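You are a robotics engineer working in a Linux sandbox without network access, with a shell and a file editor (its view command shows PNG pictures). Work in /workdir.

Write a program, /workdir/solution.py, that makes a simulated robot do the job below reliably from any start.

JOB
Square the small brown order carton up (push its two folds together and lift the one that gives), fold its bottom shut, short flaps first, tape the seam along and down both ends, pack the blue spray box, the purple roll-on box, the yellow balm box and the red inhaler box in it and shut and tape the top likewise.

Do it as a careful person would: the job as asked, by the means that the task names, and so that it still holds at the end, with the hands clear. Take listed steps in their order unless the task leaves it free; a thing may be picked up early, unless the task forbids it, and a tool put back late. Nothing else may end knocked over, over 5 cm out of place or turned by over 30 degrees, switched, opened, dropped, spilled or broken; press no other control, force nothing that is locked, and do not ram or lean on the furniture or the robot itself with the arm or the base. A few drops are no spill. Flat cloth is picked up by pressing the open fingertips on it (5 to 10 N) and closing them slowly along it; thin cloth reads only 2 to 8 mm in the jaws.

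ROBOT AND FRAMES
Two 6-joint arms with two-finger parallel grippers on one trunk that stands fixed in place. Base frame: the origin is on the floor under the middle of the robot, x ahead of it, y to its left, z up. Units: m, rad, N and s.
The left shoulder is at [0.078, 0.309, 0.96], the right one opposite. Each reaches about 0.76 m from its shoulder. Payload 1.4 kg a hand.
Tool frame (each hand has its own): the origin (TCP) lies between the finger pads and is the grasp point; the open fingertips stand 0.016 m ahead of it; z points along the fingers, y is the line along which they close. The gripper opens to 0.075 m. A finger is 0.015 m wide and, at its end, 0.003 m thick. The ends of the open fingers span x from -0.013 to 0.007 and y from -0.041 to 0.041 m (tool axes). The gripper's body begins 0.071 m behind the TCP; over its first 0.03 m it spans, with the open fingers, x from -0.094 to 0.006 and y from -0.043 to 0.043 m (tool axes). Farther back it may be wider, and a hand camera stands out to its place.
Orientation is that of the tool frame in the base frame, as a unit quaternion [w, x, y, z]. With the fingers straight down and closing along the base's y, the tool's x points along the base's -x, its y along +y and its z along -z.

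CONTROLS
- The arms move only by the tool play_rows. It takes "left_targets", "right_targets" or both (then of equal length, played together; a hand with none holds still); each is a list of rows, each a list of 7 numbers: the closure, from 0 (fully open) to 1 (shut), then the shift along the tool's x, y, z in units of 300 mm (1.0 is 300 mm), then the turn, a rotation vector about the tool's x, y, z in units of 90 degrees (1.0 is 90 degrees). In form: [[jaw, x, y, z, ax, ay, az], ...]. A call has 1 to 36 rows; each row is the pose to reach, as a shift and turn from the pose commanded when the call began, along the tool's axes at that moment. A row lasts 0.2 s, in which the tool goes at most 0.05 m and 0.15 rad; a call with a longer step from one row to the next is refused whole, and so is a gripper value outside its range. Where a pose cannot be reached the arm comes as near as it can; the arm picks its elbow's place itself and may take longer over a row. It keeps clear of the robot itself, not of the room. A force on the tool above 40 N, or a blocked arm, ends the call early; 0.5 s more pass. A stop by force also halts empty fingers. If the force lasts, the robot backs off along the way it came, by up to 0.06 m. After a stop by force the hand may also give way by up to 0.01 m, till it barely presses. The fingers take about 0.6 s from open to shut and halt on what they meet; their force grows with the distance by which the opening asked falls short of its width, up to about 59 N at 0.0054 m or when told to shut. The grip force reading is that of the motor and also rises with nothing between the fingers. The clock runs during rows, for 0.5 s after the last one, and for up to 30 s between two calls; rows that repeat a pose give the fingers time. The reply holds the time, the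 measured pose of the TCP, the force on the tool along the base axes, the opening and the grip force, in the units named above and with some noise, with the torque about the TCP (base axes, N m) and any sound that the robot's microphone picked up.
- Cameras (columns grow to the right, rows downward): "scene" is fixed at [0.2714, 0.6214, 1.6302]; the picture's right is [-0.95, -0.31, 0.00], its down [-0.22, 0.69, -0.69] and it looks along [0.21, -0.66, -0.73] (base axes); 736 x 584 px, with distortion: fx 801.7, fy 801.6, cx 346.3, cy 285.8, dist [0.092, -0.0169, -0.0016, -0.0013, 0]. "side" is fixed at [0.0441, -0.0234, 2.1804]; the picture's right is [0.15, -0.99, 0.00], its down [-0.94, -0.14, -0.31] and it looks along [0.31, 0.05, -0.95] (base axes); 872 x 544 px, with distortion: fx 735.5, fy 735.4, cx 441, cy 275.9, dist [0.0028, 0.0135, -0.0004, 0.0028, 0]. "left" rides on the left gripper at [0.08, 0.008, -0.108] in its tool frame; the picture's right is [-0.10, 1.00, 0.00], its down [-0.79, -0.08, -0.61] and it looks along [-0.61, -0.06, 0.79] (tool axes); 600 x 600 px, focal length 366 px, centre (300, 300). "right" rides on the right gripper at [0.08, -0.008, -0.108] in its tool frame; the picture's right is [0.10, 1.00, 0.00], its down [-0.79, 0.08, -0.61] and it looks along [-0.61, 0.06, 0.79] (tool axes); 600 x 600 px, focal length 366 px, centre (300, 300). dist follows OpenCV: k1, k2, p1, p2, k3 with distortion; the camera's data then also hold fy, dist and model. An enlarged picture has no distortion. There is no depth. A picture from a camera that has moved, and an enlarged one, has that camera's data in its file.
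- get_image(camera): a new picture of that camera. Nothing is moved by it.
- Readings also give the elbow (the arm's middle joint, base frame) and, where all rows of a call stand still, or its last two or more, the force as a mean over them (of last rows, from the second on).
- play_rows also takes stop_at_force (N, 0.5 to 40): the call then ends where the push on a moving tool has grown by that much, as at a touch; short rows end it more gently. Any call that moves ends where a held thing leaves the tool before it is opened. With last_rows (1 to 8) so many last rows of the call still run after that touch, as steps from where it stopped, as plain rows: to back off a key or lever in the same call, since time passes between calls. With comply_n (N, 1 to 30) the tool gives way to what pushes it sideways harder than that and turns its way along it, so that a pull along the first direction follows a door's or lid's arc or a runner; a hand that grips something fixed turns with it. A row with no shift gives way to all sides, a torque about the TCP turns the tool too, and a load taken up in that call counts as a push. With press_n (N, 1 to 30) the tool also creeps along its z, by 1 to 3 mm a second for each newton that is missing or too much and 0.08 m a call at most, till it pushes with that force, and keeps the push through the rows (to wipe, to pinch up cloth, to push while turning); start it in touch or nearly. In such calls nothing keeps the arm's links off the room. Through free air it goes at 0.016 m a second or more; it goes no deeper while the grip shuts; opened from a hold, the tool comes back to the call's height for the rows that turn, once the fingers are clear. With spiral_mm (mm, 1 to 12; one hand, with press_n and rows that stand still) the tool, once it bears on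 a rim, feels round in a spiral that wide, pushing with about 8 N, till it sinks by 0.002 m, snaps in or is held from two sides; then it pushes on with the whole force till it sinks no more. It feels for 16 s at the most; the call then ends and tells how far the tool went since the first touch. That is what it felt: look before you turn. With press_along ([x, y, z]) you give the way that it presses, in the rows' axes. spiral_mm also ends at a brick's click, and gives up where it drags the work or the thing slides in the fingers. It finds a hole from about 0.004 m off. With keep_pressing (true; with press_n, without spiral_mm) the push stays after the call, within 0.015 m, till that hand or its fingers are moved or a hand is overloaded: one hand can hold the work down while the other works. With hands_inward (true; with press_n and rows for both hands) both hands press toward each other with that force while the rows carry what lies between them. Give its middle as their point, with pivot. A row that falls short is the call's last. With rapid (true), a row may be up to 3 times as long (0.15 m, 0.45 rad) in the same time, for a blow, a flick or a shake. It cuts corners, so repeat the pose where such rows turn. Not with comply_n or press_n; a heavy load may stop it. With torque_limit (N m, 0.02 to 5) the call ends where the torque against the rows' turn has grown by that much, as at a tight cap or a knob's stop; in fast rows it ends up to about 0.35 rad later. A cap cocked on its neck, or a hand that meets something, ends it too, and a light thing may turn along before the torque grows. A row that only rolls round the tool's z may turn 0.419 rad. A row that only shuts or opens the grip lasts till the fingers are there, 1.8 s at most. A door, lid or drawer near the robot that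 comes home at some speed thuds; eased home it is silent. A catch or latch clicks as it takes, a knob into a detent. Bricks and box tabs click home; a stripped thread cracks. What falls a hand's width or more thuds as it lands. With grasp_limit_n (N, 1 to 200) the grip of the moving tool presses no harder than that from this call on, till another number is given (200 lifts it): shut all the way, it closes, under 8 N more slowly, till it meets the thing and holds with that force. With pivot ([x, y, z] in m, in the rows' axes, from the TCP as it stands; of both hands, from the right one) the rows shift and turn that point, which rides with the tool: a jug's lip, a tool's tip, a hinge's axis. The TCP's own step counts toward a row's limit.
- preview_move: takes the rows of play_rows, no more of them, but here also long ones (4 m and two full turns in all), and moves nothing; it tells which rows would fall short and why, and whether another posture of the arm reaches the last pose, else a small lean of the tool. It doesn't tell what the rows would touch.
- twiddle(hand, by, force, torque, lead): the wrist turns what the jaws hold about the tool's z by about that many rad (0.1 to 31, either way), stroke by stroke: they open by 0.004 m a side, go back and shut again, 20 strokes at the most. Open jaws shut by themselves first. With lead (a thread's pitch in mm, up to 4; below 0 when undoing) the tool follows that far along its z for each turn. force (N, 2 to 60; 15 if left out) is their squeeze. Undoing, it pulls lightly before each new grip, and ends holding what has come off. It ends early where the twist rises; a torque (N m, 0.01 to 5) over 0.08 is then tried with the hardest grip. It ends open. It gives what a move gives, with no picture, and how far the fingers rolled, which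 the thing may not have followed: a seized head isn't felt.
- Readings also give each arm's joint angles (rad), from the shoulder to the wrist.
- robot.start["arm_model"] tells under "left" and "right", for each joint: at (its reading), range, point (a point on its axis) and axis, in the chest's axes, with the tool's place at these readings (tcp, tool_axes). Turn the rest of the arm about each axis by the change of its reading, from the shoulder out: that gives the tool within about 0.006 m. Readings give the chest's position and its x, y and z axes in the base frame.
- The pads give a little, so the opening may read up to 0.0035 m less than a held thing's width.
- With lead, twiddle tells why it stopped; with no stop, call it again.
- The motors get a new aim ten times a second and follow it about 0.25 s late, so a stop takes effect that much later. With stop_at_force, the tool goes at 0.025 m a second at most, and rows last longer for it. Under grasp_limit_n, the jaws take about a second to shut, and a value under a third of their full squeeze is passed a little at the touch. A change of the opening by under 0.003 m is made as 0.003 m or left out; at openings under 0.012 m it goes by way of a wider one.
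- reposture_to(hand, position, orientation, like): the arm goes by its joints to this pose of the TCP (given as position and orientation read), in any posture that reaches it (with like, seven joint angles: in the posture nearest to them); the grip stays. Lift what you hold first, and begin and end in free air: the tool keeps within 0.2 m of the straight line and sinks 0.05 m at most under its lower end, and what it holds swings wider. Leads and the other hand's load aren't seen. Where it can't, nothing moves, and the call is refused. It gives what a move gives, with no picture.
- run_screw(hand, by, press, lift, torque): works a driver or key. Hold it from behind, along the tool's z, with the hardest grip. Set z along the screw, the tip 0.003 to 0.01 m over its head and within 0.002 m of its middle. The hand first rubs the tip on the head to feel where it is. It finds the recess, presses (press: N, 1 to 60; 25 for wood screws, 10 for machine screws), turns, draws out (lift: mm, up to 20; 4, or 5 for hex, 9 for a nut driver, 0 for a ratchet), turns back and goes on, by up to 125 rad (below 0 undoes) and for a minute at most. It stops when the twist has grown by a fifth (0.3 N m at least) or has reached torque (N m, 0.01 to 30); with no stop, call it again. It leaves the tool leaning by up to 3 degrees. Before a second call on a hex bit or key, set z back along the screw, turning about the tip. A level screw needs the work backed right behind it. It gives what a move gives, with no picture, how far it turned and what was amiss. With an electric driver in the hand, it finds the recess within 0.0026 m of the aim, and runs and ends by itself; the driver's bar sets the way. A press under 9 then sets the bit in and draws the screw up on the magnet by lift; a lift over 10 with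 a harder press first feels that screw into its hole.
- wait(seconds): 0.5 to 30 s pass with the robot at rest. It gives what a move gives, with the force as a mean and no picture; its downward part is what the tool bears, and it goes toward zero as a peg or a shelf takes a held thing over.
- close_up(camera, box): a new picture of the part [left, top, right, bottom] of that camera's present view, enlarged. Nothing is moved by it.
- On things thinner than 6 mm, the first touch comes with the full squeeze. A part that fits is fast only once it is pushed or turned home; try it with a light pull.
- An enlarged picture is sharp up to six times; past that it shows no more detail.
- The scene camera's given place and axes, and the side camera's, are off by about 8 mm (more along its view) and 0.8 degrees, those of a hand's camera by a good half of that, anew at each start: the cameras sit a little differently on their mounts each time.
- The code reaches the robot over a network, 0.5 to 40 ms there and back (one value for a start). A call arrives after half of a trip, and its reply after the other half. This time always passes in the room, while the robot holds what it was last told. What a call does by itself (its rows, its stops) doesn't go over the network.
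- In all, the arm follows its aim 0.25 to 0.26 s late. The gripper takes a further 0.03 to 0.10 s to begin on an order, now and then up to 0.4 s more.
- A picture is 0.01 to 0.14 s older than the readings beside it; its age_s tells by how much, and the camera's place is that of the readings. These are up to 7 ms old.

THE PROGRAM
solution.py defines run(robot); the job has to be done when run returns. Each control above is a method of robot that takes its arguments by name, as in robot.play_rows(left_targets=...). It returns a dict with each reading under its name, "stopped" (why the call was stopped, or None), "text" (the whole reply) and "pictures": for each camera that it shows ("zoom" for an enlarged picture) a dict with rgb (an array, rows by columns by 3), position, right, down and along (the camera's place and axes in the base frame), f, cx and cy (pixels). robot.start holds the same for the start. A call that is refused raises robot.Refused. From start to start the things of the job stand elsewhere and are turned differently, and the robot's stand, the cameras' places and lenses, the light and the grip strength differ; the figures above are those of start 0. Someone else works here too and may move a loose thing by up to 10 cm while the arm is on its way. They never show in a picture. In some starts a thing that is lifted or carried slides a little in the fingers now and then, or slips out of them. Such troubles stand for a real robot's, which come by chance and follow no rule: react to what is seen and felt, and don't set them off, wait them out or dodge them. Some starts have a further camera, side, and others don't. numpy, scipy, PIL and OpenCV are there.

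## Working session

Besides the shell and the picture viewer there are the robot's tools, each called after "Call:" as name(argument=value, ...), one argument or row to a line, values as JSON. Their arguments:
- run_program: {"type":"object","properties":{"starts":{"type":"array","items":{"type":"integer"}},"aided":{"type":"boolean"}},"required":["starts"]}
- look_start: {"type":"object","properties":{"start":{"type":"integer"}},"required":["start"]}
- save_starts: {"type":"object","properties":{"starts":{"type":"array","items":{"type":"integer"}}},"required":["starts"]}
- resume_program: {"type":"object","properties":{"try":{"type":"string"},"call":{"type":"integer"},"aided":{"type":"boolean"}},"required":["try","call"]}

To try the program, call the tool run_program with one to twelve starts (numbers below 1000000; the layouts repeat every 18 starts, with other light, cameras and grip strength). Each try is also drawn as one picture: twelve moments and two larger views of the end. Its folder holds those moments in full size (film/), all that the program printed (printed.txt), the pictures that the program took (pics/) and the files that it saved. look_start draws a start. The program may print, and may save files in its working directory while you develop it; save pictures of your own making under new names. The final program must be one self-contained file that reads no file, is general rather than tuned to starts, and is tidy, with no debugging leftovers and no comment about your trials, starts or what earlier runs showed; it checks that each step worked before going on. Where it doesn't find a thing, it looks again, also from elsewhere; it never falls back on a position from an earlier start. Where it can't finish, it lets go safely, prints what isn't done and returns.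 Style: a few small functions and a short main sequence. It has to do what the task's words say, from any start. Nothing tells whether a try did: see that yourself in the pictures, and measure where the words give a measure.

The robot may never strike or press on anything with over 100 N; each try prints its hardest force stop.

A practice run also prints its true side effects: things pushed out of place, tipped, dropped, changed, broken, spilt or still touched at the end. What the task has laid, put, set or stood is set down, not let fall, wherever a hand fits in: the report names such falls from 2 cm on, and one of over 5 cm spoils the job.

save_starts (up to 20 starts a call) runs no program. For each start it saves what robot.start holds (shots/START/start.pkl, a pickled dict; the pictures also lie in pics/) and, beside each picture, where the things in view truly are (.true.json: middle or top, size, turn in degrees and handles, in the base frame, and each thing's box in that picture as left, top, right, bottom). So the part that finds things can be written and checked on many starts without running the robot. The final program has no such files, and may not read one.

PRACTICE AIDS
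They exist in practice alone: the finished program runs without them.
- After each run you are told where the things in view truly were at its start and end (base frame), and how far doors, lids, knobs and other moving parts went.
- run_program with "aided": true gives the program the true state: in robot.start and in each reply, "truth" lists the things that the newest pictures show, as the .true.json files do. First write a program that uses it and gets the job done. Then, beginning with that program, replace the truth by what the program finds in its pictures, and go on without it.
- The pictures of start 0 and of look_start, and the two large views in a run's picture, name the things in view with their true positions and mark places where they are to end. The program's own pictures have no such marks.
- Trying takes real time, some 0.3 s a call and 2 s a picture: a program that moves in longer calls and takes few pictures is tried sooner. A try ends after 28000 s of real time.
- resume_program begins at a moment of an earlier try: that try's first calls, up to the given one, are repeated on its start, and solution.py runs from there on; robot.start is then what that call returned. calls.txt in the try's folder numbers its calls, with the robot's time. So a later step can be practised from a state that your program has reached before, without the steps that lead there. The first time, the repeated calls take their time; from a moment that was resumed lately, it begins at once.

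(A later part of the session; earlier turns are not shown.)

```bash
cd /workdir && cat src/p3*.py && cat src/p4*.py | head -170
```

```text
# ---------------------------------------------------------------------------- seeing

# hue, half width of hue, least and most saturation, least brightness
COLOURS = {'brown': (32, 11, 0.24, 0.68, 0.12), 'orange': (31, 10, 0.53, 2, 0.2),
           'green': (140, 45, 0.13, 0.5, 0.1), 'white': (0, 200, -1, 0.17, 0.55),
           'blue': (217, 18, 0.3, 2, 0.15), 'purple': (272, 22, 0.25, 2, 0.12),
           'yellow': (53, 9, 0.42, 2, 0.2), 'red': (3, 13, 0.42, 2, 0.15), 'dark': (0, 200, -1, 0.2, -1)}


def ramp(value, low, high):
    return np.clip((value - low) / (high - low), 0, 1)


class View:
    """A picture, the true place of its camera and the balls of the arms that hide things in it."""

    def __init__(self, picture, camera=None, tint=1):
        axes = np.column_stack([picture['right'], picture['down'], picture['along']])
        self.place = self.stated = pose(picture['position'], Rotation.from_matrix(axes).as_matrix())
        self.focus = np.array([picture['f'], picture.get('fy', picture['f'])])
        self.centre = np.array([picture['cx'], picture['cy']]) - 0.5
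        self.distortion = picture.get('dist', np.zeros(5))
        self.rgb = cv2.GaussianBlur((picture['rgb'] / tint).astype(np.float32), (0, 0), 0.7)
        self.camera, self.masks = camera, {}

    def project(self, points, place=None):
        """Pixels of points; those that the camera cannot see land far outside the picture."""
        local = at(inverse(self.place if place is None else place), points)
        x, y = np.moveaxis(local[..., :2] / np.maximum(local[..., 2:], 1e-3), -1, 0)
        r = x * x + y * y
        k1, k2, p1, p2, k3 = self.distortion
        gain = np.where(r < 1.5, 1 + r * (k1 + r * (k2 + r * k3)), 10)
        return np.stack([x * gain + 2 * p1 * x * y + p2 * (r + 2 * x * x),
                         y * gain + 2 * p2 * x * y + p1 * (r + 2 * y * y)], -1) * self.focus + self.centre

    def shows(self, points, border=5):
        pixels, (rows, columns) = self.project(points), self.rgb.shape[:2]
        last_row = 0.72 * rows if self.camera in CAMERAS[:2] else rows
        inside = ((pixels > border) & (pixels < np.array([columns, last_row]) - border)).all(-1)
        local = at(inverse(self.place), points)
        distance = np.linalg.norm(local, axis=-1, keepdims=True)
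        centres, radii = self.blockers[:, :3], self.blockers[:, 3]
        along = local / distance @ centres.T
        hidden = ((centres ** 2).sum(1) - along ** 2 < radii ** 2) & (along > 0.05) & (along < distance)
        return inside & (local[..., 2] > 0.03) & ~hidden.any(-1)

    def mask(self, *colours):
        """How much each pixel has one of the colours, from 0 to 1."""
        if colours not in self.masks:
            hue, saturation, value = cv2.split(cv2.cvtColor(self.rgb / 255, cv2.COLOR_RGB2HSV))
            self.masks[colours] = np.max([
                ramp(np.abs(wrap(hue - middle)), width + 2, width - 2) * ramp(value, dim - 0.03, dim + 0.03)
                * ramp(saturation, low - 0.03, low + 0.03) * ramp(saturation, high + 0.03, high - 0.03)
                * (value < 0.3 if name == 'dark' else 1)
                for name in colours for middle, width, low, high, dim in [COLOURS[name]]], 0).astype(np.float32)
        return self.masks[colours]

    def sample(self, image, pixels):
        grid = pixels.reshape(len(pixels), -1, 2).astype(np.float32)
        found = cv2.remap(image, grid[..., 0], grid[..., 1], cv2.INTER_LINEAR, borderMode=cv2.BORDER_REPLICATE)
        return found.reshape(pixels.shape[:-1] + image.shape[2:])

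    def share(self, points, *colours):
        """The mean of a mask over those points that are in view, and how many they are."""
        points = points[self.shows(points)]
        return (self.sample(self.mask(*colours), self.project(points)).mean() if len(points) else 0), len(points)


def edge_points(halves, spacing):
    """Points along the edges of blocks: the block, the place in it and the edge's axis."""
    found = []
    for k, half in enumerate(halves):
        for axis, signs in itertools.product(range(3), itertools.product((-1, 1), repeat=2)):
            count = int(2 * half[axis] / spacing)
            if count > 1:
                points = np.tile(np.insert(signs, axis, 0) * half, (count, 1))
                points[:, axis] = np.linspace(-1, 1, count) * (half[axis] - spacing * 0.7)
                found.append(np.c_[np.full(count, k), points, np.full(count, axis)])
    found = np.concatenate(found)
    return found[:, 0].astype(int), found[:, 1:4], found[:, 4].astype(int)


def on_blocks(shape, block, local):
    return shape[0][block, :3, 3] + np.einsum('nij,nj->ni', shape[0][block, :3, :3], local)


def first_hit(shape, origin, rays):
    """Where each ray first meets the shape, in lengths of the ray; infinite where it misses."""
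    start = within(shape, origin)
    along = within(shape, origin + rays) - start + 1e-12
    a, b = (-shape[1] - start) / along, (shape[1] - start) / along
    near, far = np.minimum(a, b).max(-1), np.maximum(a, b).min(-1)
    return np.where((near < far) & (far > 0), near, np.inf).min(-1)


def outline(shape, view, place, others=None, spacing=0.006):
    """Points on a shape's silhouette: block, place in it, pixel and outward normal in the picture."""
    block, local, axis = edge_points(shape[1], spacing)
    points, eye = on_blocks(shape, block, local), place[:3, 3]
    keep = view.shows(at(view.place @ inverse(place), points))
    block, local, axis, points = block[keep], local[keep], axis[keep], points[keep]
    rays = points - eye
    normals = np.cross(shape[0][block, :3, axis], rays)
    normals /= np.linalg.norm(normals, axis=1, keepdims=True) + 1e-12
    normals *= np.sign(((points - shape[0][block, :3, 3]) * normals).sum(1, keepdims=True))
    pixel = np.linalg.norm(rays, axis=1, keepdims=True) / view.focus[0]
    keep = np.isinf(first_hit(shape, eye, rays + 0.0002 * normals))
    keep &= np.isinf(first_hit(shape, eye, rays + 3 * pixel * normals))
    if others is not None:
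        keep &= first_hit(others, eye, rays) > 1
    outward = normals[keep] @ place[:3, :2]
    outward /= np.linalg.norm(outward, axis=1, keepdims=True) + 1e-12
    return block[keep], local[keep], view.project(points[keep], place), outward


def seek_edges(view, pixels, outward, reach, colours, close):
    """How far out from each pixel the colours end, to a fraction of a pixel; NaN where they do not.

    If the pixels are close to the edge already, the place where the table begins counts too.
    """
    if not len(pixels):
        return np.zeros(0)
    span = np.arange(-reach - 4, reach + 4.1, 0.5)
    grid = pixels[:, None] + span[:, None] * outward[:, None]
    inner, rows = np.arange(8, len(span) - 8), np.arange(len(pixels))
    sums = np.cumsum([view.sample(view.mask(*colours), grid), -0.9 * close * view.sample(view.mask('green'), grid)], -1)
    drop = ((2 * sums[..., inner] - sums[..., inner - 7] - sums[..., inner + 7]) / 7).max(0)
    best = (drop * (1 - 0.4 * np.abs(span[inner]) / reach)).argmax(1)
    window = view.sample(view.rgb, grid[rows[:, None], inner[best][:, None] + np.arange(-7, 8)])
    inside, outside = window[:, :3].mean(1), window[:, -3:].mean(1)
    contrast = inside - outside - 0.8 * (inside - outside).mean(1, keepdims=True)
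    blend = np.einsum('nkc,nc->nk', window - outside[:, None], contrast)
    blend /= ((inside - outside) * contrast).sum(1, keepdims=True) + 1e-6
    gripper = (outside.max(1) < 75) & (np.ptp(outside, axis=1) < 0.17 * outside.max(1) + 3)
    offset = span[inner[best]] - 3.75 + np.clip(blend, -0.1, 1.1).sum(1) / 2
    return np.where((drop[rows, best] > 0.5) & ~gripper, offset, np.nan)


class Fit:
    """Fits a model, which gives a shape for its parameters, to silhouettes in views.

    The parameters stay within about spread of guess. The calibration may change too, within its
    doubt and toward pull, and each view by its own noise. Afterwards quality is the share of the
    silhouette that lies on an edge, and support the number of such points.
    """

    def __init__(self, bot, model, guess, spread, views, colours, reach=0.02, others=None, pull=0):
        self.bot, self.model, self.views, self.guess = bot, model, views, np.array(guess, float)
        self.spread, self.shared = np.array(spread), slice(len(guess), len(guess) + len(bot.errors))
        prior = np.zeros(self.shared.stop + 6 * len(views))
        x, prior[self.shared], self.links = prior.copy(), pull, []
        for k, view in enumerate(views):
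            view.place = bot.eye(view, bot.errors)
            own = view.noise @ np.eye(6, 6 * len(views), 6 * k)
            self.links.append(block_diag(np.diag(self.spread), np.c_[view.rates @ bot.root, own]))
        for width in [reach * 0.6 ** k for k in range(12) if reach * 0.6 ** k > 0.003] + [0.002, 0.002]:
            self.match(x, width, colours, others)
            for _ in range(3):
                normal, slope = self.equations(x)
                x = x - np.linalg.solve(normal + np.eye(len(x)), slope + x - prior)
        self.x, self.places = self.unpack(x)
        self.shift, self.covariance = x[self.shared], np.linalg.inv(normal + np.eye(len(x)))
        apart = np.delete(np.delete(normal + np.eye(len(x)), self.shared, 0), self.shared, 1)
        self.doubt = np.sqrt(np.diag(np.linalg.inv(apart)))[:len(guess)] * self.spread
        self.support = sum(self.hits)
        self.quality = self.support / max(sum(self.totals), 1)

    def teach(self):
        self.bot.learn(self.shift, self.covariance[self.shared, self.shared])

    def unpack(self, x):
        return (self.guess + self.spread * x[:len(self.guess)],
                [nudged(view.place, link[-6:] @ x) for view, link in zip(self.views, self.links)])

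    def match(self, x, width, colours, others):
        parameters, places = self.unpack(x)
        shape, self.edges, self.totals = self.model(parameters), [], []
        for view, place in zip(self.views, places):
            block, local, pixels, outward = outline(shape, view, place, others)
            distance = np.linalg.norm(place[:3, 3] - shape[0][:, :3, 3].mean(0))
            reach = int(np.clip(width * view.focus[0] / distance, 3, 70))
            offset = seek_edges(view, pixels, outward, reach, colours, width < 0.005)
            ok = ~np.isnan(offset)
            self.edges.append((block[ok], local[ok], (pixels + offset[:, None] * outward)[ok], outward[ok] * 2 / reach))
            self.totals.append(len(ok))

    def misses(self, k, shape, place):
        block, local, pixels, outward = self.edges[k]
        return ((self.views[k].project(on_blocks(shape, block, local), place) - pixels) * outward).sum(1)

    def equations(self, x):
        parameters, places = self.unpack(x)
        shape, normal, slope, self.hits = self.model(parameters), 0, 0, []
        shapes = [self.model(parameters + step) for step in 1e-5 * np.eye(len(parameters))]
        for k, (place, link) in enumerate(zip(places, self.links)):
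            misses = self.misses(k, shape, place)
            changed = [self.misses(k, other, place) for other in shapes]
            changed += [self.misses(k, shape, nudged(place, step)) for step in 1e-5 * np.eye(6)]
            J = (changed - misses) / 1e-5
            weighted = J / (1 + 4 * misses ** 2)
            normal, slope = normal + link.T @ (weighted @ J.T) @ link, slope + link.T @ (weighted @ misses)
            self.hits.append(int((np.abs(misses) < 1).sum()))
        return normal, slope


class Map:
    """A grid over the workplace, on which views are laid together."""

    CELL = 0.005

    def __init__(self, middle=(0.42, -0.1), radius=(0.52, 0.85)):
        x, y = (np.arange(m - r, m + r, self.CELL) for m, r in zip(middle, radius))
        self.points = np.stack(np.meshgrid(x, y, [0.0], indexing='ij'), -1)[:, :, 0]

    def colour(self, views, colours, heights):
        """The mean of a mask over all views and heights that see each cell; 0 where none does."""
        total = seen = 0
        for view, height in itertools.product(views, heights):
            points = self.points + (TABLE + height) * Z
            shown = view.shows(points[::2, ::2]).repeat(2, 0).repeat(2, 1)[:len(points), :points.shape[1]]
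            total = total + shown * view.sample(view.mask(*colours), view.project(points))
            seen = seen + shown
        return total / (seen + 0.3)

    def cover(self, values, size, heading):
        """The mean of values over a rectangle, for each place of its middle."""
        count = int(np.hypot(*size[:2]) / 2 / self.CELL) + 1
        cells = (np.indices((2 * count + 1,) * 2).transpose(1, 2, 0) - count) * self.CELL
        beyond = np.abs(cells @ turn(Z, heading)[:2, :2]) - np.array(size[:2]) / 2
        kernel = ramp(beyond.max(-1), self.CELL / 2, -self.CELL / 2)
        return cv2.filter2D(values.astype(np.float32), -1, kernel / kernel.sum(), borderType=cv2.BORDER_CONSTANT)

    def search(self, values, size, headings=range(-90, 90, 6)):
        """The rectangle that covers the highest values: their mean and its x, y and heading."""
        scores = np.array([self.cover(values, size, heading) for heading in headings])
        k, i, j = np.unravel_index(scores.argmax(), scores.shape)
        return scores[k, i, j], np.r_[self.points[i, j, :2], headings[k]]


def locate(views, colours, size, grid=None, headings=range(-90, 90, 6)):
    """Roughly where a block of this colour and size stands on the table."""
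    grid = grid or Map()
    heights = size[2] * (np.array([0.2, 0.5, 0.9]) if size[2] > 0.02 else np.ones(1))
    values = grid.colour(views, colours, heights) - grid.colour(views, ('green',), heights)
    return grid.search(values, size, headings)


# ---------------------------------------------------------------------------- the things

LONG, WIDE, CARD, FLAP, SLOT = 0.2, 0.15, 0.0035, 0.076, 0.003
LONG_WALL, SHORT_WALL = 0.106, 0.098
FLAT_CARTON = (LONG + WIDE, LONG_WALL + 2 * FLAP, 0.009)
CARD_COLOUR = np.array([1.23, 1.03, 0.74])
CARD_AND_TAPE = ('brown', 'orange')
BOX = np.array([0.128, 0.035, 0.082])
BOXES = ('blue', 'purple', 'yellow', 'red')
LEAFLET, LEAFLET_LEAN = (0.193, 0.42, 0.267), 30
ROLL, ROLLER = np.array([0.037, 0.0085, 0]), np.array([0.1415, -0.0505, 0])
HANDLE = np.array([-0.0885, -0.017, -0.002])
GUN_LEVEL = 0.029
FINGERTIPS = np.array([[0.0067, -0.039, 0.0127], [0.0067, 0.039, 0.0127]])


def on_table(spot, height=0):
    """The pose for x, y and heading."""
    return pose([spot[0], spot[1], TABLE + height], turn(Z, spot[2]))


def spot_of(T):
    return np.r_[T[:2, 3], heading_of(T[:3, 0])]


def carton_shape(T, fold=90, upper=(0, 0, 0, 0), lower=(0, 0, 0, 0)):
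    """Walls and flaps round T's z axis, in the order -y, +x, +y, -x; the long walls lie along x."""
    sides, parts = (LONG * X, WIDE * way(fold)), []
    for k, sign in enumerate((1, 1, -1, -1)):
        width, height = (WIDE, SHORT_WALL) if k % 2 else (LONG, LONG_WALL)
        along = sign * sides[k % 2] / width
        out = np.array([along[1], -along[0], 0])
        middle = sides[1 - k % 2] * (sign if k % 2 else -sign) / 2 + out * CARD / 2
        parts.append((pose(middle, np.column_stack([along, Z, out])), (width, height, CARD)))
        for end, angle in ((1, np.radians(upper[k])), (-1, np.radians(lower[k]))):
            free, face = end * Z * np.cos(angle) - out * np.sin(angle), end * out * np.cos(angle) + Z * np.sin(angle)
            parts.append((pose(middle + (end * Z * height + free * FLAP) / 2, np.column_stack([along, free, face])),
                          (width - 2 * SLOT, FLAP, CARD)))
    return moved(blocks(*parts), T)


def lying_pose(spot, fold):
    """The carton on a long wall, with the end that is to be uppermost to the right of the heading."""
    return on_table(spot, CARD + WIDE * way(fold)[1] / 2) @ pose(0, turn(X, 90))


def lying_carton(spot, fold=2, shut=False):
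    return carton_shape(lying_pose(spot, fold), fold, lower=[90 * shut] * 4)


def box_size(flat):
    return BOX[[0, 2, 1]] if flat else BOX


def box_shape(spot, flat):
    return block_on_table(spot, box_size(flat))


def leaflet_shape(spot):
    depth, width, height = LEAFLET
    slope = turn(Y, LEAFLET_LEAN - 90)
    length = height / slope[2, 0]
    return blocks((on_table(spot) @ pose(-depth / 2 * X, slope) @ pose(length / 2 * X), (length, width, 0.002)))


def block_on_table(spot, size):
    return blocks((on_table(spot, size[2] / 2), size))


def gun_shape(T):
    """The tape roll and the handle."""
    roll = [(pose(ROLL, turn(Z, angle)), (0.1075, 0.0142, 0.05)) for angle in range(0, 180, 15)]
    return moved(blocks(*roll, (pose(HANDLE), (0.13, 0.021, 0.033))), T)


def gun_bulk(T):
    return moved(blocks((pose(ROLL), (0.11, 0.11, 0.058)), (pose(HANDLE), (0.13, 0.025, 0.036)),
                        (pose([0.12, -0.035, 0]), (0.07, 0.06, 0.058))), T)


# ---------------------------------------------------------------------------- getting bearings

def rest_pose(arm):
    return pose([0.18, -0.55 * arm.side, 1.05], facing(-65 * arm.side, 72))


def rest(*arms):
    for arm in arms:
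        arm.travel(rest_pose(arm))


def viewpoints(arm, target, distances=(0.25, 0.4), slopes=(35, 85), margin=0.04):
    """Free postures from which the hand's camera sees target above the fingers."""
    random, count = np.random.default_rng(int(arm.bot.readings['t'])), 8000
    angles = random.uniform([0, 90 + slopes[0], 0], [360, 90 + slopes[1], 360], (count, 3))
    cameras = np.tile(np.eye(4), (count, 1, 1))
    cameras[:, :3, :3] = Rotation.from_euler('ZYZ', angles, degrees=True).as_matrix()
    cameras[:, :3, 3] = target - cameras[:, :3, 2] * random.uniform(*distances, (count, 1))
    off_centre = hinge(0, random.uniform(-0.35, -0.15, count), 0) @ hinge(1, random.uniform(-0.2, 0.2, count), 0)
    q, room = arm.solve(cameras @ off_centre @ inverse(arm.mount))
    q = q[room > 0.1][:400]
    return q[arm.clearance(q) > margin] if len(q) else q


def many_viewpoints(arm, target, count):
    """Varied postures to see target from, as near and steep as the arm's reach allows."""
    for farthest, flattest in ((0.42, 35), (0.52, 28), (0.62, 22)):
        postures = viewpoints(arm, target, (0.27, farthest), (flattest, 85))
        if len(postures) > 100:
            break
    check(len(postures) > count, 'the %s arm has no place to look from' % arm.name)
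    return varied(postures, arm.aim, count)


def look_at(arm, target, unlike=None, **limits):
    """Takes a picture of target from the nearest good posture, on another side than unlike."""
    postures = viewpoints(arm, target, **limits)
    check(len(postures), 'the %s arm has no place to look from' % arm.name)
    cost = np.linalg.norm((postures - arm.aim) * [2, 2, 2, 1, 1, 0.7], axis=1)
    if unlike is not None:
        eyes = (arm.tool(postures) @ arm.mount)[:, :3, 3]
        cost -= 15 * np.linalg.norm(eyes - unlike.place[:3, 3], axis=1).clip(0, 0.2)
    arm.travel(arm.tool(postures[cost.argmin()]))
    return arm.bot.look(arm)


def varied(postures, start, count):
    """Some postures that differ much from each other, in an order that is quick to go through."""
    chosen, tour = [postures[np.abs(postures - start).max(1).argmin()]], [start]
    while len(chosen) < count:
        nearest = np.linalg.norm((postures[:, None] - chosen) * [2, 1.5, 1.5, 1, 1, 0.7], axis=2).min(1)
        chosen.append(postures[nearest.argmax()])
    while chosen:
        tour.append(chosen.pop(np.abs(np.array(chosen) - tour[-1]).max(1).argmin()))
    return tour[1:]


def balance_colours(bot, view, spot):
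    """Learns a camera's colour cast from the card."""
    patch = np.random.default_rng(0).uniform(-0.1, 0.1, (200, 3)) * [1, 1, 0]
    points = at(on_table(spot, 0.009), patch)
    if view.shows(points).sum() > 20:
        tint = np.median(view.sample(view.rgb, view.project(points[view.shows(points)])), axis=0) / CARD_COLOUR
        bot.tints[view.camera] = np.clip(bot.tints.get(view.camera, 1) * tint / tint.mean(), 0.85, 1.15)


def fingertip_pixels(arm, views):
    """Where the open fingers end in a hand's pictures: they are what stays dark in all of them."""
    brightest, pixels = np.max([view.rgb.max(-1) for view in views], 0), []
    for column, row in views[0].project(FINGERTIPS, arm.lens).round().astype(int) - 50:
        window = brightest[row:row + 100, column:column + 100]
        light = np.median(window[:20])
        dark = cv2.morphologyEx(ramp(window, 0.7 * light, 0.55 * light), cv2.MORPH_OPEN, np.ones((3, 3)))
        widths = dark.sum(1)
        top = np.argmax(widths > 3)
        check(top > 0, 'the fingertips are not clearly seen')
        pixels.append((column + np.average(np.arange(100), weights=dark[top:top + 4].sum(0)),
                       row + top - (widths[top] - 3) / (widths[top] - widths[top - 1])))
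    return np.array(pixels)


def fingertip_equations(bot, arm, views):
    """What the fingertips in a hand's pictures tell of the errors, linearised."""
    def pixels(errors):
        return views[0].project(FINGERTIPS, arm.fixtures(errors[18 * bot.arms.index(arm):][:18])[1]).ravel() / 1.5

    rates = np.column_stack([pixels(bot.errors + step) - pixels(bot.errors) for step in 1e-5 * np.eye(48)]) / 1e-5
    return rates, fingertip_pixels(arm, views).ravel() / 1.5 - pixels(bot.errors) + rates @ bot.errors
```

```bash
cd /workdir && cat src/p4*.py | tail -n +171
```

```text
def find_flat_carton(bot, views):
    score, spot = locate(views, ('brown',), FLAT_CARTON)
    check(score > 0.4, 'the flat carton is not in sight')
    spot[2] = wrap(spot[2] + 90, 180) - 90
    return Fit(bot, lying_carton, spot, [0.02, 0.02, 5], views, ('brown',), 0.03).x


def put_flat_carton(bot, spot):
    bot.places['carton'], bot.obstacles['carton'] = spot, block_on_table(spot, FLAT_CARTON)


def sight(bot, view, shape, reach):
    """Whether a view shows the shape well; the calibration learns from it if so."""
    fit = Fit(bot, lambda _: shape, [], [], [view], ('brown',), reach)
    if fit.quality > 0.5 and fit.support > 60:
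        fit.teach()
        return True


def settle_calibration(bot, spot, views, equations):
    """Weighs all views of the carton and the fingertips together; gives the carton's spot."""
    rates, seen = (np.concatenate(part) for part in zip(*equations))
    covariance = np.linalg.inv(rates.T @ rates + np.diag(ERROR_SPREAD ** -2))
    bot.root = np.linalg.cholesky(covariance)
    pull = np.linalg.solve(bot.root, covariance @ rates.T @ seen - bot.errors)
    fit = Fit(bot, lying_carton, spot, [0.03, 0.03, 5], views, ('brown',), 0.008, pull=pull)
    check(np.mean(np.array(fit.hits) < 0.4 * np.array(fit.totals)) < 0.2, 'the views of the carton do not agree')
    fit.teach()
    return fit.x


def calibrate(bot):
    """Looks at the flat carton from many postures to learn the errors of arms and cameras."""
    bot.obstacles = {'unknown': blocks((pose([0.5, 0, TABLE]), (1, 2, 0.2)), (pose([0.8, 0, 1]), (0.45, 2, 0.6)))}
    bot.errors, bot.root = 0 * bot.errors, np.diag(ERROR_SPREAD)
    bot.learn(0 * bot.errors, np.eye(len(bot.errors)))
    rest(*bot.arms)
    spot = find_flat_carton(bot, bot.look_fixed())
    middle, shape, equations = np.r_[spot[:2], TABLE], lying_carton(spot), []
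    views = [view for view in bot.look_fixed(middle, 0.25) if sight(bot, view, shape, 0.035)]
    for arm in bot.arms:
        own = []
        for q in many_viewpoints(arm, middle, 8):
            arm.travel(arm.tool(q), OPEN)
            view = bot.look(arm)
            own += [view] if sight(bot, view, shape, 0.025 if len(own) > 1 else 0.07) else []
        check(len(own) > 4, 'the %s camera saw too little of the carton' % arm.name)
        equations.append(fingertip_equations(bot, arm, own))
        views += own
        rest(arm)
    put_flat_carton(bot, settle_calibration(bot, spot, views, equations))
    for view in {view.camera: view for view in views}.values():
        balance_colours(bot, view, bot.places['carton'])


def find_table(bot, views):
    """The table's frame has its origin in the middle of the front edge and x pointing inward."""
    grid = Map()
    green = cv2.morphologyEx(np.uint8(grid.colour(views, ('green',), [0]) > 0.45), cv2.MORPH_OPEN, np.ones((5, 5)))
    _, labels, stats, _ = cv2.connectedComponentsWithStats(green)
    cells = grid.points[(stats[labels, cv2.CC_STAT_AREA] > 400) & (green > 0)][:, :2]
    check(len(cells) > 2000, 'the table is not in sight')
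    middle, size, angle = cv2.minAreaRect(np.float32(cells * 1000))
    heading, size = wrap(angle + 90 * (size[0] > size[1]), 180), np.sort(size) / 1000 + grid.CELL
    centre = on_table([middle[0] / 1000, middle[1] / 1000, heading])
    bot.table, bot.table_size = centre @ pose(-size[0] / 2 * X), size
    bot.obstacles['table'] = blocks((centre @ pose(-0.1 * Z), (size[0] + 0.01, 2.5, 0.2)))
    inside = (np.abs(at(inverse(centre), grid.points)[..., :2]) < size / 2).all(-1)
    card = grid.colour(views, ('white',), [0]) - 3 * grid.colour(views, ('green',), [0])
    _, spot = grid.search(card * inside, LEAFLET, [heading])
    bot.places['leaflet'] = Fit(bot, leaflet_shape, spot, [0.02, 0.02, 3], views, ('white',), 0.03).x
    bot.obstacles['leaflet'] = joined([leaflet_shape(bot.places['leaflet']),
                                       block_on_table(bot.places['leaflet'], LEAFLET[:2] + (0.02,))])
    bot.obstacles['wall'] = blocks((bot.table @ pose((size[0] + 0.1) * X), (0.2, 2.5, 2)))


def others_than(bot, *names):
    return joined([shape for name, shape in bot.obstacles.items() if name not in names + ('table', 'wall', 'unknown')])


def find_gun(bot, views, near=None):
    grid = Map() if near is None else Map(near[:2], (0.3, 0.3))
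    roll = grid.cover(grid.colour(views, ('orange', 'red'), [0.01, 0.03, 0.05]), (0.09, 0.09), 0)
    roll = np.minimum(roll, 3 * grid.cover(grid.colour(views, ('orange',), [0.01, 0.03, 0.05]), (0.09, 0.09), 0))
    check(roll.max() > 0.35, 'the tape gun is not in sight')
    middle = grid.points.reshape(-1, 3)[roll.argmax()]
    spots = [np.r_[(middle - turn(Z, heading) @ ROLL)[:2], heading] for heading in range(-180, 180, 4)]
    handle = HANDLE + np.linspace(-0.06, 0.06, 13)[:, None] * X
    spot = max(spots, key=lambda s: sum(np.prod(view.share(at(on_table(s, GUN_LEVEL), handle), 'red')) for view in views))
    fit = Fit(bot, lambda s: gun_shape(on_table(s, GUN_LEVEL)), spot, [0.02, 0.02, 10], views, ('orange', 'red'), 0.015)
    check(fit.support > 30, 'the tape gun is not clearly seen')
    bot.places['gun'], bot.obstacles['gun'] = fit.x, gun_bulk(on_table(fit.x, GUN_LEVEL))
    return fit


def box_candidates(bot, colour, views):
    """Rough spots where the views show a box of this colour on the table, standing or flat."""
    grid = Map()
    x, y, _ = np.moveaxis(at(inverse(bot.table), grid.points), -1, 0)
    allowed = (x > -0.04) & (x < bot.table_size[0]) & (np.abs(y) < bot.table_size[1] / 2 + 0.04)
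    allowed &= gap_to_shape(np.insert(grid.points + (TABLE + GUN_LEVEL) * Z, 3, 0, -1)[:, :, None], bot.obstacles['gun']) > 0.01
    for flat in (False, True):
        size = box_size(flat)
        heights = size[2] * np.array([0.2, 0.5, 0.9])
        values = (grid.colour(views, (colour,), heights) - grid.colour(views, ('green',), heights)) * allowed
        score, spot = grid.search(values, size)
        if score > 0.15:
            yield spot, flat


def fit_box(bot, colour, spot, flat, views, reach):
    return Fit(bot, lambda s: box_shape(s, flat), spot, [reach, reach, 800 * reach], views, (colour, 'white'), reach,
               others_than(bot, colour))


def accept_box(bot, colour, fit, flat, least):
    if fit.quality > least and fit.support > 40 and (fit.doubt < [0.003, 0.003, 2]).all():
        put_box(bot, colour, fit.x, flat)
        if fit.quality > 0.6:
            fit.teach()
        return True


def find_box(bot, colour, views):
    """Whether the views show the box clearly anywhere on the table."""
    fits = [(fit_box(bot, colour, spot, flat, views, 0.018), flat) for spot, flat in box_candidates(bot, colour, views)]
    return fits and accept_box(bot, colour, *max(fits, key=lambda found: found[0].quality), 0.45)


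def put_box(bot, colour, spot, flat):
    bot.places[colour], bot.flat[colour], bot.obstacles[colour] = spot, flat, box_shape(spot, flat)


def look_round(bot, target, slopes):
    """Two close views of target by the nearer arm, which keeps above all boxes, and the fixed views."""
    arm, known = min(bot.arms, key=lambda a: np.linalg.norm(a.shoulder - target)), dict(bot.obstacles)
    bot.obstacles.setdefault('unknown', blocks((bot.table, (2, 2, 0.18))))
    try:
        views = [look_at(arm, target, distances=(0.25, 0.45), slopes=slopes)]
        views.append(look_at(arm, target, views[0], distances=(0.25, 0.45), slopes=slopes))
        rest(*bot.arms)
    finally:
        bot.obstacles = known
    return views + bot.look_fixed()


def search_box(bot, colour, views):
    """Finds a box in the views, or else in new ones."""
    for slopes in ((45, 85), (30, 60), (65, 88), None):
        if find_box(bot, colour, views):
            return
        check(slopes, 'the %s box is not to be found' % colour)
        spots = [spot for spot, _ in box_candidates(bot, colour, views)] + [bot.places.get(colour, [0.45, 0.1])]
        views = look_round(bot, np.r_[spots[0][:2], TABLE + 0.03], slopes)


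def track_box(bot, colour, *arms):
    """Looks at a box where it should be, and farther afield if it is not there."""
    spot, flat = bot.places[colour], bot.flat[colour]
    views = [bot.look(arm) for arm in arms] + bot.look_fixed(on_table(spot, 0.03)[:3, 3])
    if not accept_box(bot, colour, fit_box(bot, colour, spot, flat, views, 0.012), flat, 0.55):
        search_box(bot, colour, views)


def survey(bot):
    """Finds the table, the leaflet, the tape gun and the boxes."""
    carton, views = on_table(bot.places['carton']), bot.look_fixed()
    for arm in bot.arms:
        target = np.r_[0.9 * bot.places['carton'][0], carton[1, 3] - 0.33 * arm.side, TABLE]
        for q in varied(viewpoints(arm, target, (0.33, 0.45), (45, 85)), arm.aim, 3 - arm.side):
            arm.travel(arm.tool(q))
            views.append(bot.look(arm))
        rest(arm)
    find_table(bot, views)
    find_gun(bot, views)
    for colour in [colour for colour in BOXES if not find_box(bot, colour, views)]:
        search_box(bot, colour, views)
    del bot.obstacles['unknown']
```

```bash
cd /workdir && cat src/p5*.py
```

```text
# ---------------------------------------------------------------------------- sliding, clamping, carrying

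TABLE_FRICTION = 0.27
FINGER_ROOTS = np.array([[x, y, -0.05] for x in (0.006, -0.094) for y in (-0.024, 0.024)])
TURN_RATE = {'carton': 200, 'box': 330}    # degrees that a flat thing follows for each metre that it slides


def table_spot(bot, x, y, heading):
    return spot_of(bot.table @ pose([x, y, 0], turn(Z, heading)))


def in_table(bot, spot):
    return spot_of(inverse(bot.table) @ on_table(spot))


def near_spot(a, b, distance, angle):
    return np.linalg.norm(a[:2] - b[:2]) < distance and abs(wrap(a[2] - b[2], 180)) < angle


def footing(bot, spots, size, ignore):
    """For a rectangle at each spot, the gap to other things and how far its middle is on the table."""
    spots = np.asarray(spots)
    u, v = (np.linspace(-side / 2, side / 2, int(side / 0.02) + 2) for side in size[:2])
    rim = np.array([(a, b, 0.005, 1) for a in u for b in v if a in u[[0, -1]] or b in v[[0, len(v) // 2, -1]]])
    frames = hinge(2, np.radians(spots[..., 2]), spots * [1, 1, 0] + TABLE * Z)
    gap = gap_to_shape(rim @ frames.swapaxes(-1, -2) * [1, 1, 1, 0], others_than(bot, *ignore))
    middle = at(inverse(bot.table), frames[..., :3, 3])[..., :2] - [bot.table_size[0] / 2, 0]
    return gap, (bot.table_size / 2 - np.abs(middle)).min(-1)


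def stroke(start, goal, via=None):
    """Spots along a way on the table, turning evenly with the distance."""
    corners = np.array([start[:2]] + ([] if via is None else [via]) + [goal[:2]])
    along = np.r_[0, np.cumsum(np.linalg.norm(np.diff(corners, axis=0), axis=1) + 1e-6)]
    return np.c_[corners, start[2] + wrap(goal[2] - start[2], 180) * along / along[-1]], along[-1]


def can_slide(bot, name, size, spots):
    """Whether the way keeps off other things and on the table, or gets no worse than it begins."""
    fine = np.concatenate([np.linspace(a, b, 7) for a, b in zip(spots, spots[1:])])
    gap, inside = footing(bot, fine, size, (name,))
    return gap.min() > min(gap[0] - 0.002, 0.006) and inside.min() > min(inside[0] - 0.002, 0.045)


def free_ways(bot, name, size, goal):
    """Ways to slide a thing to goal, with a detour where it has to turn much; the best come first."""
    start = bot.places[name]
    needed = abs(wrap(goal[2] - start[2], 180)) / TURN_RATE['carton' if name == 'carton' else 'box']
    vias = [(start + goal)[:2] / 2 + r * way(a)[:2] for r in (0.03, 0.05, 0.07, 0.1) for a in range(0, 360, 30)]
    ways = sorted((stroke(start, goal, via) for via in [None] + vias), key=lambda w: max(w[1], 3 * needed - 2 * w[1]))
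    return (spots for spots, _ in ways[:40 if name == 'carton' else 12] if can_slide(bot, name, size, spots))


def slide_grip(arm, name, size, spots):
    """The best way to press open fingertips on a flat thing all along spots, in its top's frame."""
    if name == 'carton':
        points, swings = [np.array([x, y, 0]) for x in (0, -0.07, 0.07) for y in (0, -0.04)], range(0, 360, 30)
    else:
        points, swings = [0 * X, 0.02 * X, -0.02 * X], [a + b for a in (0, 180) for b in (0, 20, -20, 40, -40, 55, -55)]
    choices = list(itertools.product(points, swings, (0, 12, -12, 24, -24, 36, -36, -48)))
    grips = np.array([tip_at(point, facing(swing, 90 - lean)) for point, swing, lean in choices])
    tops = np.array([on_table(spot, size[2]) for spot in spots])
    scores = arm.rate(tops @ grips[:, None], ignore=(name, 'table'), opening=0.07,
                      touch=joined([bot_table(arm), block_on_table(spots[0], size)]))
    best = (scores - [0.02 * np.linalg.norm(point) + 5e-5 * abs(lean) for point, _, lean in choices]).argmax()
    return grips[best] if scores[best] > 0.006 else None


def bot_table(arm):
    return arm.bot.obstacles['table']


def slide(arm, name, size, spots, grip, force=11):
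    """Drags a flat thing through spots with the fingertips, which are above the first."""
    poses = [on_table(spot, size[2]) @ grip for spot in spots]
    arm.move(shifted(poses[0], 0.008 * Z))
    arm.settle()
    arm.press(-force * Z, poses[0], step=0.004)
    for a, b, T in zip(spots, spots[1:], poses[1:]):
        arm.press(-force * Z + TABLE_FRICTION * force * unit(np.r_[(b - a)[:2], 1e-9]))
        arm.move(T, step=0.012, angle=4)
    arm.press(0 * Z)
    arm.move(arm.raised(poses[-1], 0.03), arm.raised(poses[-1], 0.09))
    del arm.bot.obstacles[name]


def hover(arm, T, opening, height=0.09):
    """Brings a hand above T, and the other one out of its way."""
    rest(*[other for other in arm.bot.arms if other is not arm and not other.busy])
    arm.travel(arm.raised(T, height), opening)


def track_flat_carton(bot, *arms):
    spot = bot.places['carton']
    middle = np.r_[spot[:2], TABLE]
    views = [bot.look(arm) for arm in arms] + bot.look_fixed(middle, 0.3)
    fit = Fit(bot, lying_carton, spot, [0.02, 0.02, 8], views, ('brown',), 0.03, others_than(bot, 'carton'))
    if fit.quality < 0.55 or fit.support < 80 or (fit.doubt > [0.002, 0.002, 1]).any():
        views.append(look_at(bot.right, middle, distances=(0.3, 0.45), slopes=(50, 85)))
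        fit.x = find_flat_carton(bot, views)
    put_flat_carton(bot, fit.x)


def slide_carton(bot, goal, distance, angle):
    """Brings the flat carton near a spot, stroke by stroke."""
    arm = bot.right
    for _ in range(8):
        start = bot.places['carton']
        if near_spot(start, goal, distance, angle):
            return
        grips = ((spots, slide_grip(arm, 'carton', FLAT_CARTON, spots))
                 for spots in free_ways(bot, 'carton', FLAT_CARTON, goal))
        spots, grip = next((found for found in grips if found[1] is not None), (None, None))
        check(grip is not None, 'there is no way to slide the carton')
        hover(arm, on_table(start, FLAT_CARTON[2]) @ grip, 0.07, 0.15)
        track_flat_carton(bot, arm)
        if near_spot(bot.places['carton'], start, 0.01, 3):
            hover(arm, on_table(start, FLAT_CARTON[2]) @ grip, 0.07, 0.06)
            slide(arm, 'carton', FLAT_CARTON, spots, grip)
            put_flat_carton(bot, spots[-1])
            arm.move(arm.raised(arm.goal, 0.08))
            track_flat_carton(bot, arm)
    check(near_spot(bot.places['carton'], goal, 2 * distance, 2 * angle), 'the carton does not follow the hand')


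def shift_carton_aside(bot):
    """Makes room in the middle of the table by sliding the carton toward the tape gun."""
    spots = np.array([table_spot(bot, 0.105, y, -90) for y in np.arange(-0.25, 0.1, 0.005)])
    gap, _ = footing(bot, spots, FLAT_CARTON, ('carton',) + BOXES)
    slide_carton(bot, spots[(gap > 0.02).argmax()], 0.015, 5)


class Clamp:
    """Both hands' shut fingertips on the two ends of a thing's x axis, which rolls between them.

    frames are the thing's poses along the way and rolls how far it has rolled at each.
    """

    def __init__(self, bot, name, contact, frames, rolls, size):
        self.bot, self.frames, self.paths, self.signs, self.score = bot, np.array(frames), {}, {}, 1
        toward_left = 1 if frames[0][1, 0] > 0 else -1
        for arm in bot.arms:
            sign = self.signs[arm] = -arm.side * toward_left
            tools, costs = clamp_tools(sign, tuple(contact), tuple(rolls), np.hypot(*size[1:]) * 0.7)
            options = self.frames @ tools
            scores = arm.rate(options, ignore=(name,), opening=0, touch=blocks((frames[0], size)))
            best = (np.minimum(scores, 0.012) - costs - (scores < 0.004)).argmax()
            self.paths[arm], self.score = options[best], min(self.score, min(scores[best], 0.012) - costs[best] / 2)
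            if scores[best] < 0.004:
                self.score = -1
                return

    def outside(self, index, distance):
        return {arm: shifted(path[index], distance * self.signs[arm] * self.frames[index][:3, 0])
                for arm, path in self.paths.items()}

    def hover(self, height, distance=0.012):
        for arm, T in self.outside(0, distance).items():
            arm.travel(arm.raised(T, height), 0)

    def squeeze(self, index, force, lift=0, **how):
        """Pushes toward the other hand's tips, since the soft arms would else slip past each other."""
        left, right = self.bot.arms
        axis = self.frames[index][:3, :3] @ self.frames[max(index - 1, 0)][:3, :3].T @ unit(
            at(right.place, TIP) - at(left.place, TIP))
        self.bot.move({arm: [path[index]] for arm, path in self.paths.items()}, **how,
                      pushes={arm: (lift / 2 * Z - force * arm.side * axis, TIP) for arm in self.paths})

    def play(self, force, weight, height):
        self.bot.move({arm: [T] for arm, T in self.outside(0, 0.012).items()}, step=0.015)
        self.bot.settle(*self.paths)
        self.bot.move({arm: [T] for arm, T in self.outside(0, 0.002).items()}, step=0.004)
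        self.squeeze(0, force, step=0.003)
        for index in range(1, len(self.frames)):
            self.squeeze(index, force, weight * (index < len(self.frames) - 1), step=0.008, angle=4)
        self.squeeze(len(self.frames) - 1, 0, step=0.003)
        self.bot.move({arm: [T, arm.raised(T, height)] for arm, T in self.outside(-1, 0.014).items()}, step=0.015)


@functools.cache
def clamp_tools(sign, contact, rolls, extent):
    """Ways to hold a tool against an end of that extent, in the thing's frames, and what speaks against each."""
    point, tools, costs, balls = np.array(contact) * [sign, 1, 1], [], [], hand_balls(0)
    for lean, spin in itertools.product((35, 45, 57), (-115, -90, -60, -30, 0, 30, 60, 90, 115)):
        R = facing(90 + 90 * sign, 90 - lean, spin)
        ahead = -sign * R[0]
        tip = np.array([-0.001, 0, 0.016]) + [0.007, 0.003, 0] * np.clip(5 * ahead, -1, 1)
        near = balls[(np.linalg.norm(balls[:, :3], axis=1) < extent) & (balls[:, 2] < -0.07)]
        if ((FINGER_ROOTS - tip) @ ahead).max() < -0.018 and ((near[:, :3] - tip) @ ahead + near[:, 3] < 0).all():
            for follow, start in itertools.product((1, 0.7, 0.4), range(-75, 46, 15)):
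                tools.append([tip_at(point, turn(X, start + (follow - 1) * roll) @ R, tip) for roll in rolls])
                costs.append(0.008 * (1 - follow) + 1e-4 * abs(lean - 45))
    return np.array(tools), np.array(costs)


def stood_up(spots):
    """Where flat boxes come to stand when they are rolled to their right."""
    return spots + (BOX[1] + BOX[2]) / 2 * way(spots[..., 2] - 90)


def room_to_stand(bot, colour, spots):
    gap, inside = footing(bot, stood_up(spots), BOX, (colour,))
    return (gap > 0.006) & (inside > 0.04)


def tumbling(bot, colour, spot):
    """The better of the two ways to stand a flat box on a long side: the clamp and where it ends."""
    found, size, rolls = [], box_size(True), (0, 15, 35, 55, 75, 90)
    spots = np.array([spot, spot + [0, 0, 180]])
    for spot in spots[room_to_stand(bot, colour, spots)]:
        start = on_table(spot, size[2] / 2)
        frames = [shifted(turned(start, start[:3, 0], roll, at(start, -size / 2 * [0, 1, 1])), 0.003 * (0 < roll < 90) * Z)
                  for roll in rolls]
        found.append((Clamp(bot, colour, (size[0] / 2, 0.022, -0.002), frames, rolls, size), stood_up(spot)))
    return max(found, key=lambda way_up: way_up[0].score, default=(None, None))


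def tumble(bot, colour):
    start = bot.places[colour]
    tumbling(bot, colour, start)[0].hover(0.1)
    track_box(bot, colour, *bot.arms)
    if not (bot.flat[colour] and near_spot(bot.places[colour], start, 0.01, 6)):
        return
    clamp, end = tumbling(bot, colour, bot.places[colour])
    check(clamp and clamp.score > 0, 'the %s box cannot be stood up where it is' % colour)
    clamp.hover(0.06)
    clamp.play(next(bot.squeezes.setdefault(colour, itertools.cycle((6.5, 8, 9.5, 5)))), 1.5, 0.06)
    put_box(bot, colour, end, False)
    track_box(bot, colour, *bot.arms)


def slide_box(bot, arm, colour, spots, grip):
    size = box_size(True)
    hover(arm, on_table(spots[0], size[2]) @ grip, 0.07)
    track_box(bot, colour, arm)
    if bot.flat[colour] and near_spot(bot.places[colour], spots[0], 0.006, 5):
        hover(arm, on_table(spots[0], size[2]) @ grip, 0.07, 0.06)
        slide(arm, colour, size, spots, grip)
        put_box(bot, colour, spots[-1], True)
        track_box(bot, colour, arm)


def slide_to_tumble(bot, colour, wanted):
    """A short slide to where a flat box can be stood up well, as the details for slide_box."""
    start, size = bot.places[colour], box_size(True)
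    goals = np.array([table_spot(bot, x, y, 0)[:2].tolist() + [heading] for x in np.arange(0.05, 0.3, 0.02)
                      for y in np.arange(-0.1, 0.32, 0.02) for heading in range(30, 151, 15)])
    length = np.maximum(np.linalg.norm((goals - start)[:, :2], axis=1), np.abs(wrap(goals[:, 2] - start[2], 180)) / TURN_RATE['box'])
    goals = goals[np.argsort(0.4 * length + np.linalg.norm(goals[:, :2] - [0.38, -0.02], axis=1) + np.abs(goals[:, 2] - 90) / 500)]
    gap, _ = footing(bot, goals, size + [0.04, 0, 0], (colour,))
    goals = goals[(gap > 0.006) & np.any([room_to_stand(bot, colour, goals + [0, 0, flip]) for flip in (0, 180)], 0)]
    ways = (next(free_ways(bot, colour, size, goal), None) for goal in goals[:150])
    for spots in itertools.islice((spots for spots in ways if spots is not None), 12):
        clamp, _ = tumbling(bot, colour, spots[-1])
        for arm in bot.arms if clamp and clamp.score > wanted else ():
            grip = slide_grip(arm, colour, size, spots)
            if grip is not None:
                return arm, colour, spots, grip


def slide_apart(bot, colour):
    """A slide that takes a flat box farther from its neighbours, as the details for slide_box."""
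    start, size = bot.places[colour], box_size(True)
    goals = np.array([start + length * way(heading) for length in (0.03, 0.06, 0.1) for heading in range(0, 360, 20)])
    gap, _ = footing(bot, np.r_[goals, [start]], size, (colour,))
    for k in np.argsort(-gap):
        spots = stroke(start, goals[k % len(goals)])[0]
        for arm in bot.arms if gap[k] > gap[-1] + 0.012 and can_slide(bot, colour, size, spots) else ():
            grip = slide_grip(arm, colour, size, spots)
            if grip is not None:
                return arm, colour, spots, grip


BOX_LOAD = np.array(list(itertools.product((-0.05, -0.017, 0.017, 0.05), [0], (0.018, 0.041, 0.064), [0.02]))), BOX[2] / 2 * Z, 1.2


def box_grips(choices, depth):
    return np.array([tip_at([offset * np.cos(np.radians(flip)), 0, BOX[2] - depth], facing(flip, 90 - lean))
                     for flip, offset, lean in choices])


def carry_grip(arm, colour, *spots):
    """The best grip on a standing box that serves at all spots: its score, pose and opening."""
    choices = list(itertools.product((0, 180), (0, -0.02, 0.02), (0, 10, -10, 20, 30, 40, 48)))
    grips, found = box_grips(choices, 0.03), []
    options = np.array([on_table(spot, lift) for spot in spots for lift in (0, 0.04)]) @ grips[:, None]
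    costs = np.array([0.05 * abs(offset) + 4e-5 * abs(lean) for _, offset, lean in choices])
    for opening in (0.06, 0.048):
        scores = np.minimum(arm.rate(options, ignore=(colour,), opening=opening), 0.008)
        best = (scores - costs - (scores < 0.001)).argmax()
        found.append((scores[best], grips[best], opening))
    return max(found, key=lambda grip: grip[0] + grip[2] / 4)


def pick_box(bot, arm, colour, grip, opening, lift):
    """Grips and lifts a standing box; false if it is not where it was."""
    start = bot.places[colour]
    hover(arm, on_table(start) @ grip, opening)
    track_box(bot, colour, arm)
    if bot.flat[colour] or not near_spot(bot.places[colour], start, 0.01, 6):
        return False
    T = on_table(np.r_[bot.places[colour][:2], start[2] + wrap(bot.places[colour][2] - start[2], 180)]) @ grip
    arm.travel(arm.raised(T, 0.045), ignore=(colour,))
    arm.settle()
    arm.move(T, step=0.008)
    arm.settle(rounds=1)
    arm.set_jaws(0, grasp_limit_n=30)
    arm.opening = 0
    check(abs(arm.reading('opening') - 0.034) < 0.005, 'the %s box was not gripped' % colour)
    del bot.obstacles[colour]
    arm.bear(grip, *BOX_LOAD)
    arm.move(arm.raised(T, 0.03), arm.raised(T, lift), step=0.015)
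    return True


def gauge(arm, shape, colours, *arms):
    """Looks how a thing, whose shape is given in its own frame, sits in the fingers; gives the true grip."""
    bot, T = arm.bot, arm.place

    def placed(x):
        return T @ nudged(np.eye(4), x) @ inverse(arm.grip)

    views = [bot.look(other) for other in (arm, *arms)] + bot.look_fixed(at(T, arm.weight[1]), 0.22)
    fit = Fit(bot, lambda x: moved(shape, placed(x)), np.zeros(6), [0.008, 0.002, 0.005, 0.02, 0.1, 0.02], views, colours, 0.015,
              others_than(bot))
    check(fit.support > 40, 'what the %s hand holds is not clearly seen' % arm.name)
    return inverse(placed(fit.x)) @ T


def let_go(arm, opening):
    arm.weight, arm.cargo = (0 * Z, TIP), arm.cargo[:0]
    arm.move()
    arm.set_jaws(opening)


def carry_box(bot, arm, colour, goal, grip, opening):
    if not pick_box(bot, arm, colour, grip, opening, 0.1):
        return
    T = on_table(goal) @ grip
    arm.travel(arm.raised(T, 0.1))
    arm.move(arm.raised(T, 0.03), shifted(T, 0.01 * Z), step=0.015)
    arm.settle()
    arm.move(shifted(T, -0.002 * Z), step=0.003)
    let_go(arm, opening)
    put_box(bot, colour, goal, False)
    arm.move(arm.raised(T, 0.04), arm.raised(T, 0.09), step=0.015)
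    track_box(bot, colour, arm)


def carry_to_any(bot, arm, colour, goals, then=None, margin=0.025):
    """The first goal to which the arm can carry a box, and from which then could take it."""
    start = bot.places[colour]
    if carry_grip(arm, colour, start)[0] < 0.001:
        return None
    gap, inside = footing(bot, goals, BOX, (colour,))
    for spot in np.array(goals)[(gap > margin) & (inside > 0.05)][:40]:
        if then is None or carry_grip(then, colour, spot)[0] > 0.007:
            for goal in (spot, spot + [0, 0, 180]):
                score, grip, opening = carry_grip(arm, colour, start, goal)
                if score > 0.001:
                    return arm, colour, goal, grip, opening


def store_depth(bot):
    """How far in on the table the boxes wait to be packed."""
    return np.clip(at(inverse(bot.table), bot.right.shoulder)[0] + 0.58, 0.345, 0.415)


def stored(bot, colour):
    x, y, _ = in_table(bot, bot.places[colour])
    return not bot.flat[colour] and x > store_depth(bot) - 0.03 and y < 0.03


def next_box_move(bot, colours):
    """What to do next to get one of these boxes standing at the back of the table."""
    store = [table_spot(bot, store_depth(bot) + x, y, 0) for x in (0, 0.025) for y in np.arange(-0.24, 0.01, 0.01)]
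    middle = [table_spot(bot, x, y, heading) for x in np.arange(0.08, 0.26, 0.03)
              for y in np.arange(-0.1, 0.4, 0.03) for heading in (0, 30, -30)]
    middle.sort(key=lambda spot: np.linalg.norm(spot[:2] - [0.37, -0.02]))
    colours = sorted(colours, key=lambda colour: bot.places[colour][1])
    standing, flat = [c for c in colours if not bot.flat[c]], [c for c in colours if bot.flat[c]]
    for colour in standing:
        yield carry_box, carry_to_any(bot, bot.right, colour, store, margin=0.03)
    for colour in standing:
        yield carry_box, carry_to_any(bot, bot.left, colour, middle, bot.right)
    for wanted in (0.007, 0.002):
        for colour in flat:
            clamp, _ = tumbling(bot, colour, bot.places[colour])
            yield tumble, clamp and clamp.score > wanted - 0.002 and (colour,)
        for colour in flat:
            yield slide_box, slide_to_tumble(bot, colour, wanted)
    for colour in flat[::-1]:
        yield slide_box, slide_apart(bot, colour)


def store_boxes(bot):
    """Stands all boxes up at the back of the table, out of the carton's way."""
    for _ in range(30):
        colours = [colour for colour in BOXES if not stored(bot, colour)]
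        if not colours:
            return
        action, details = next((move for move in next_box_move(bot, colours) if move[1]), (None, None))
        check(action, 'there is no way to move the boxes')
        action(bot, *details)
    raise Trouble('the boxes could not be stood aside')
```

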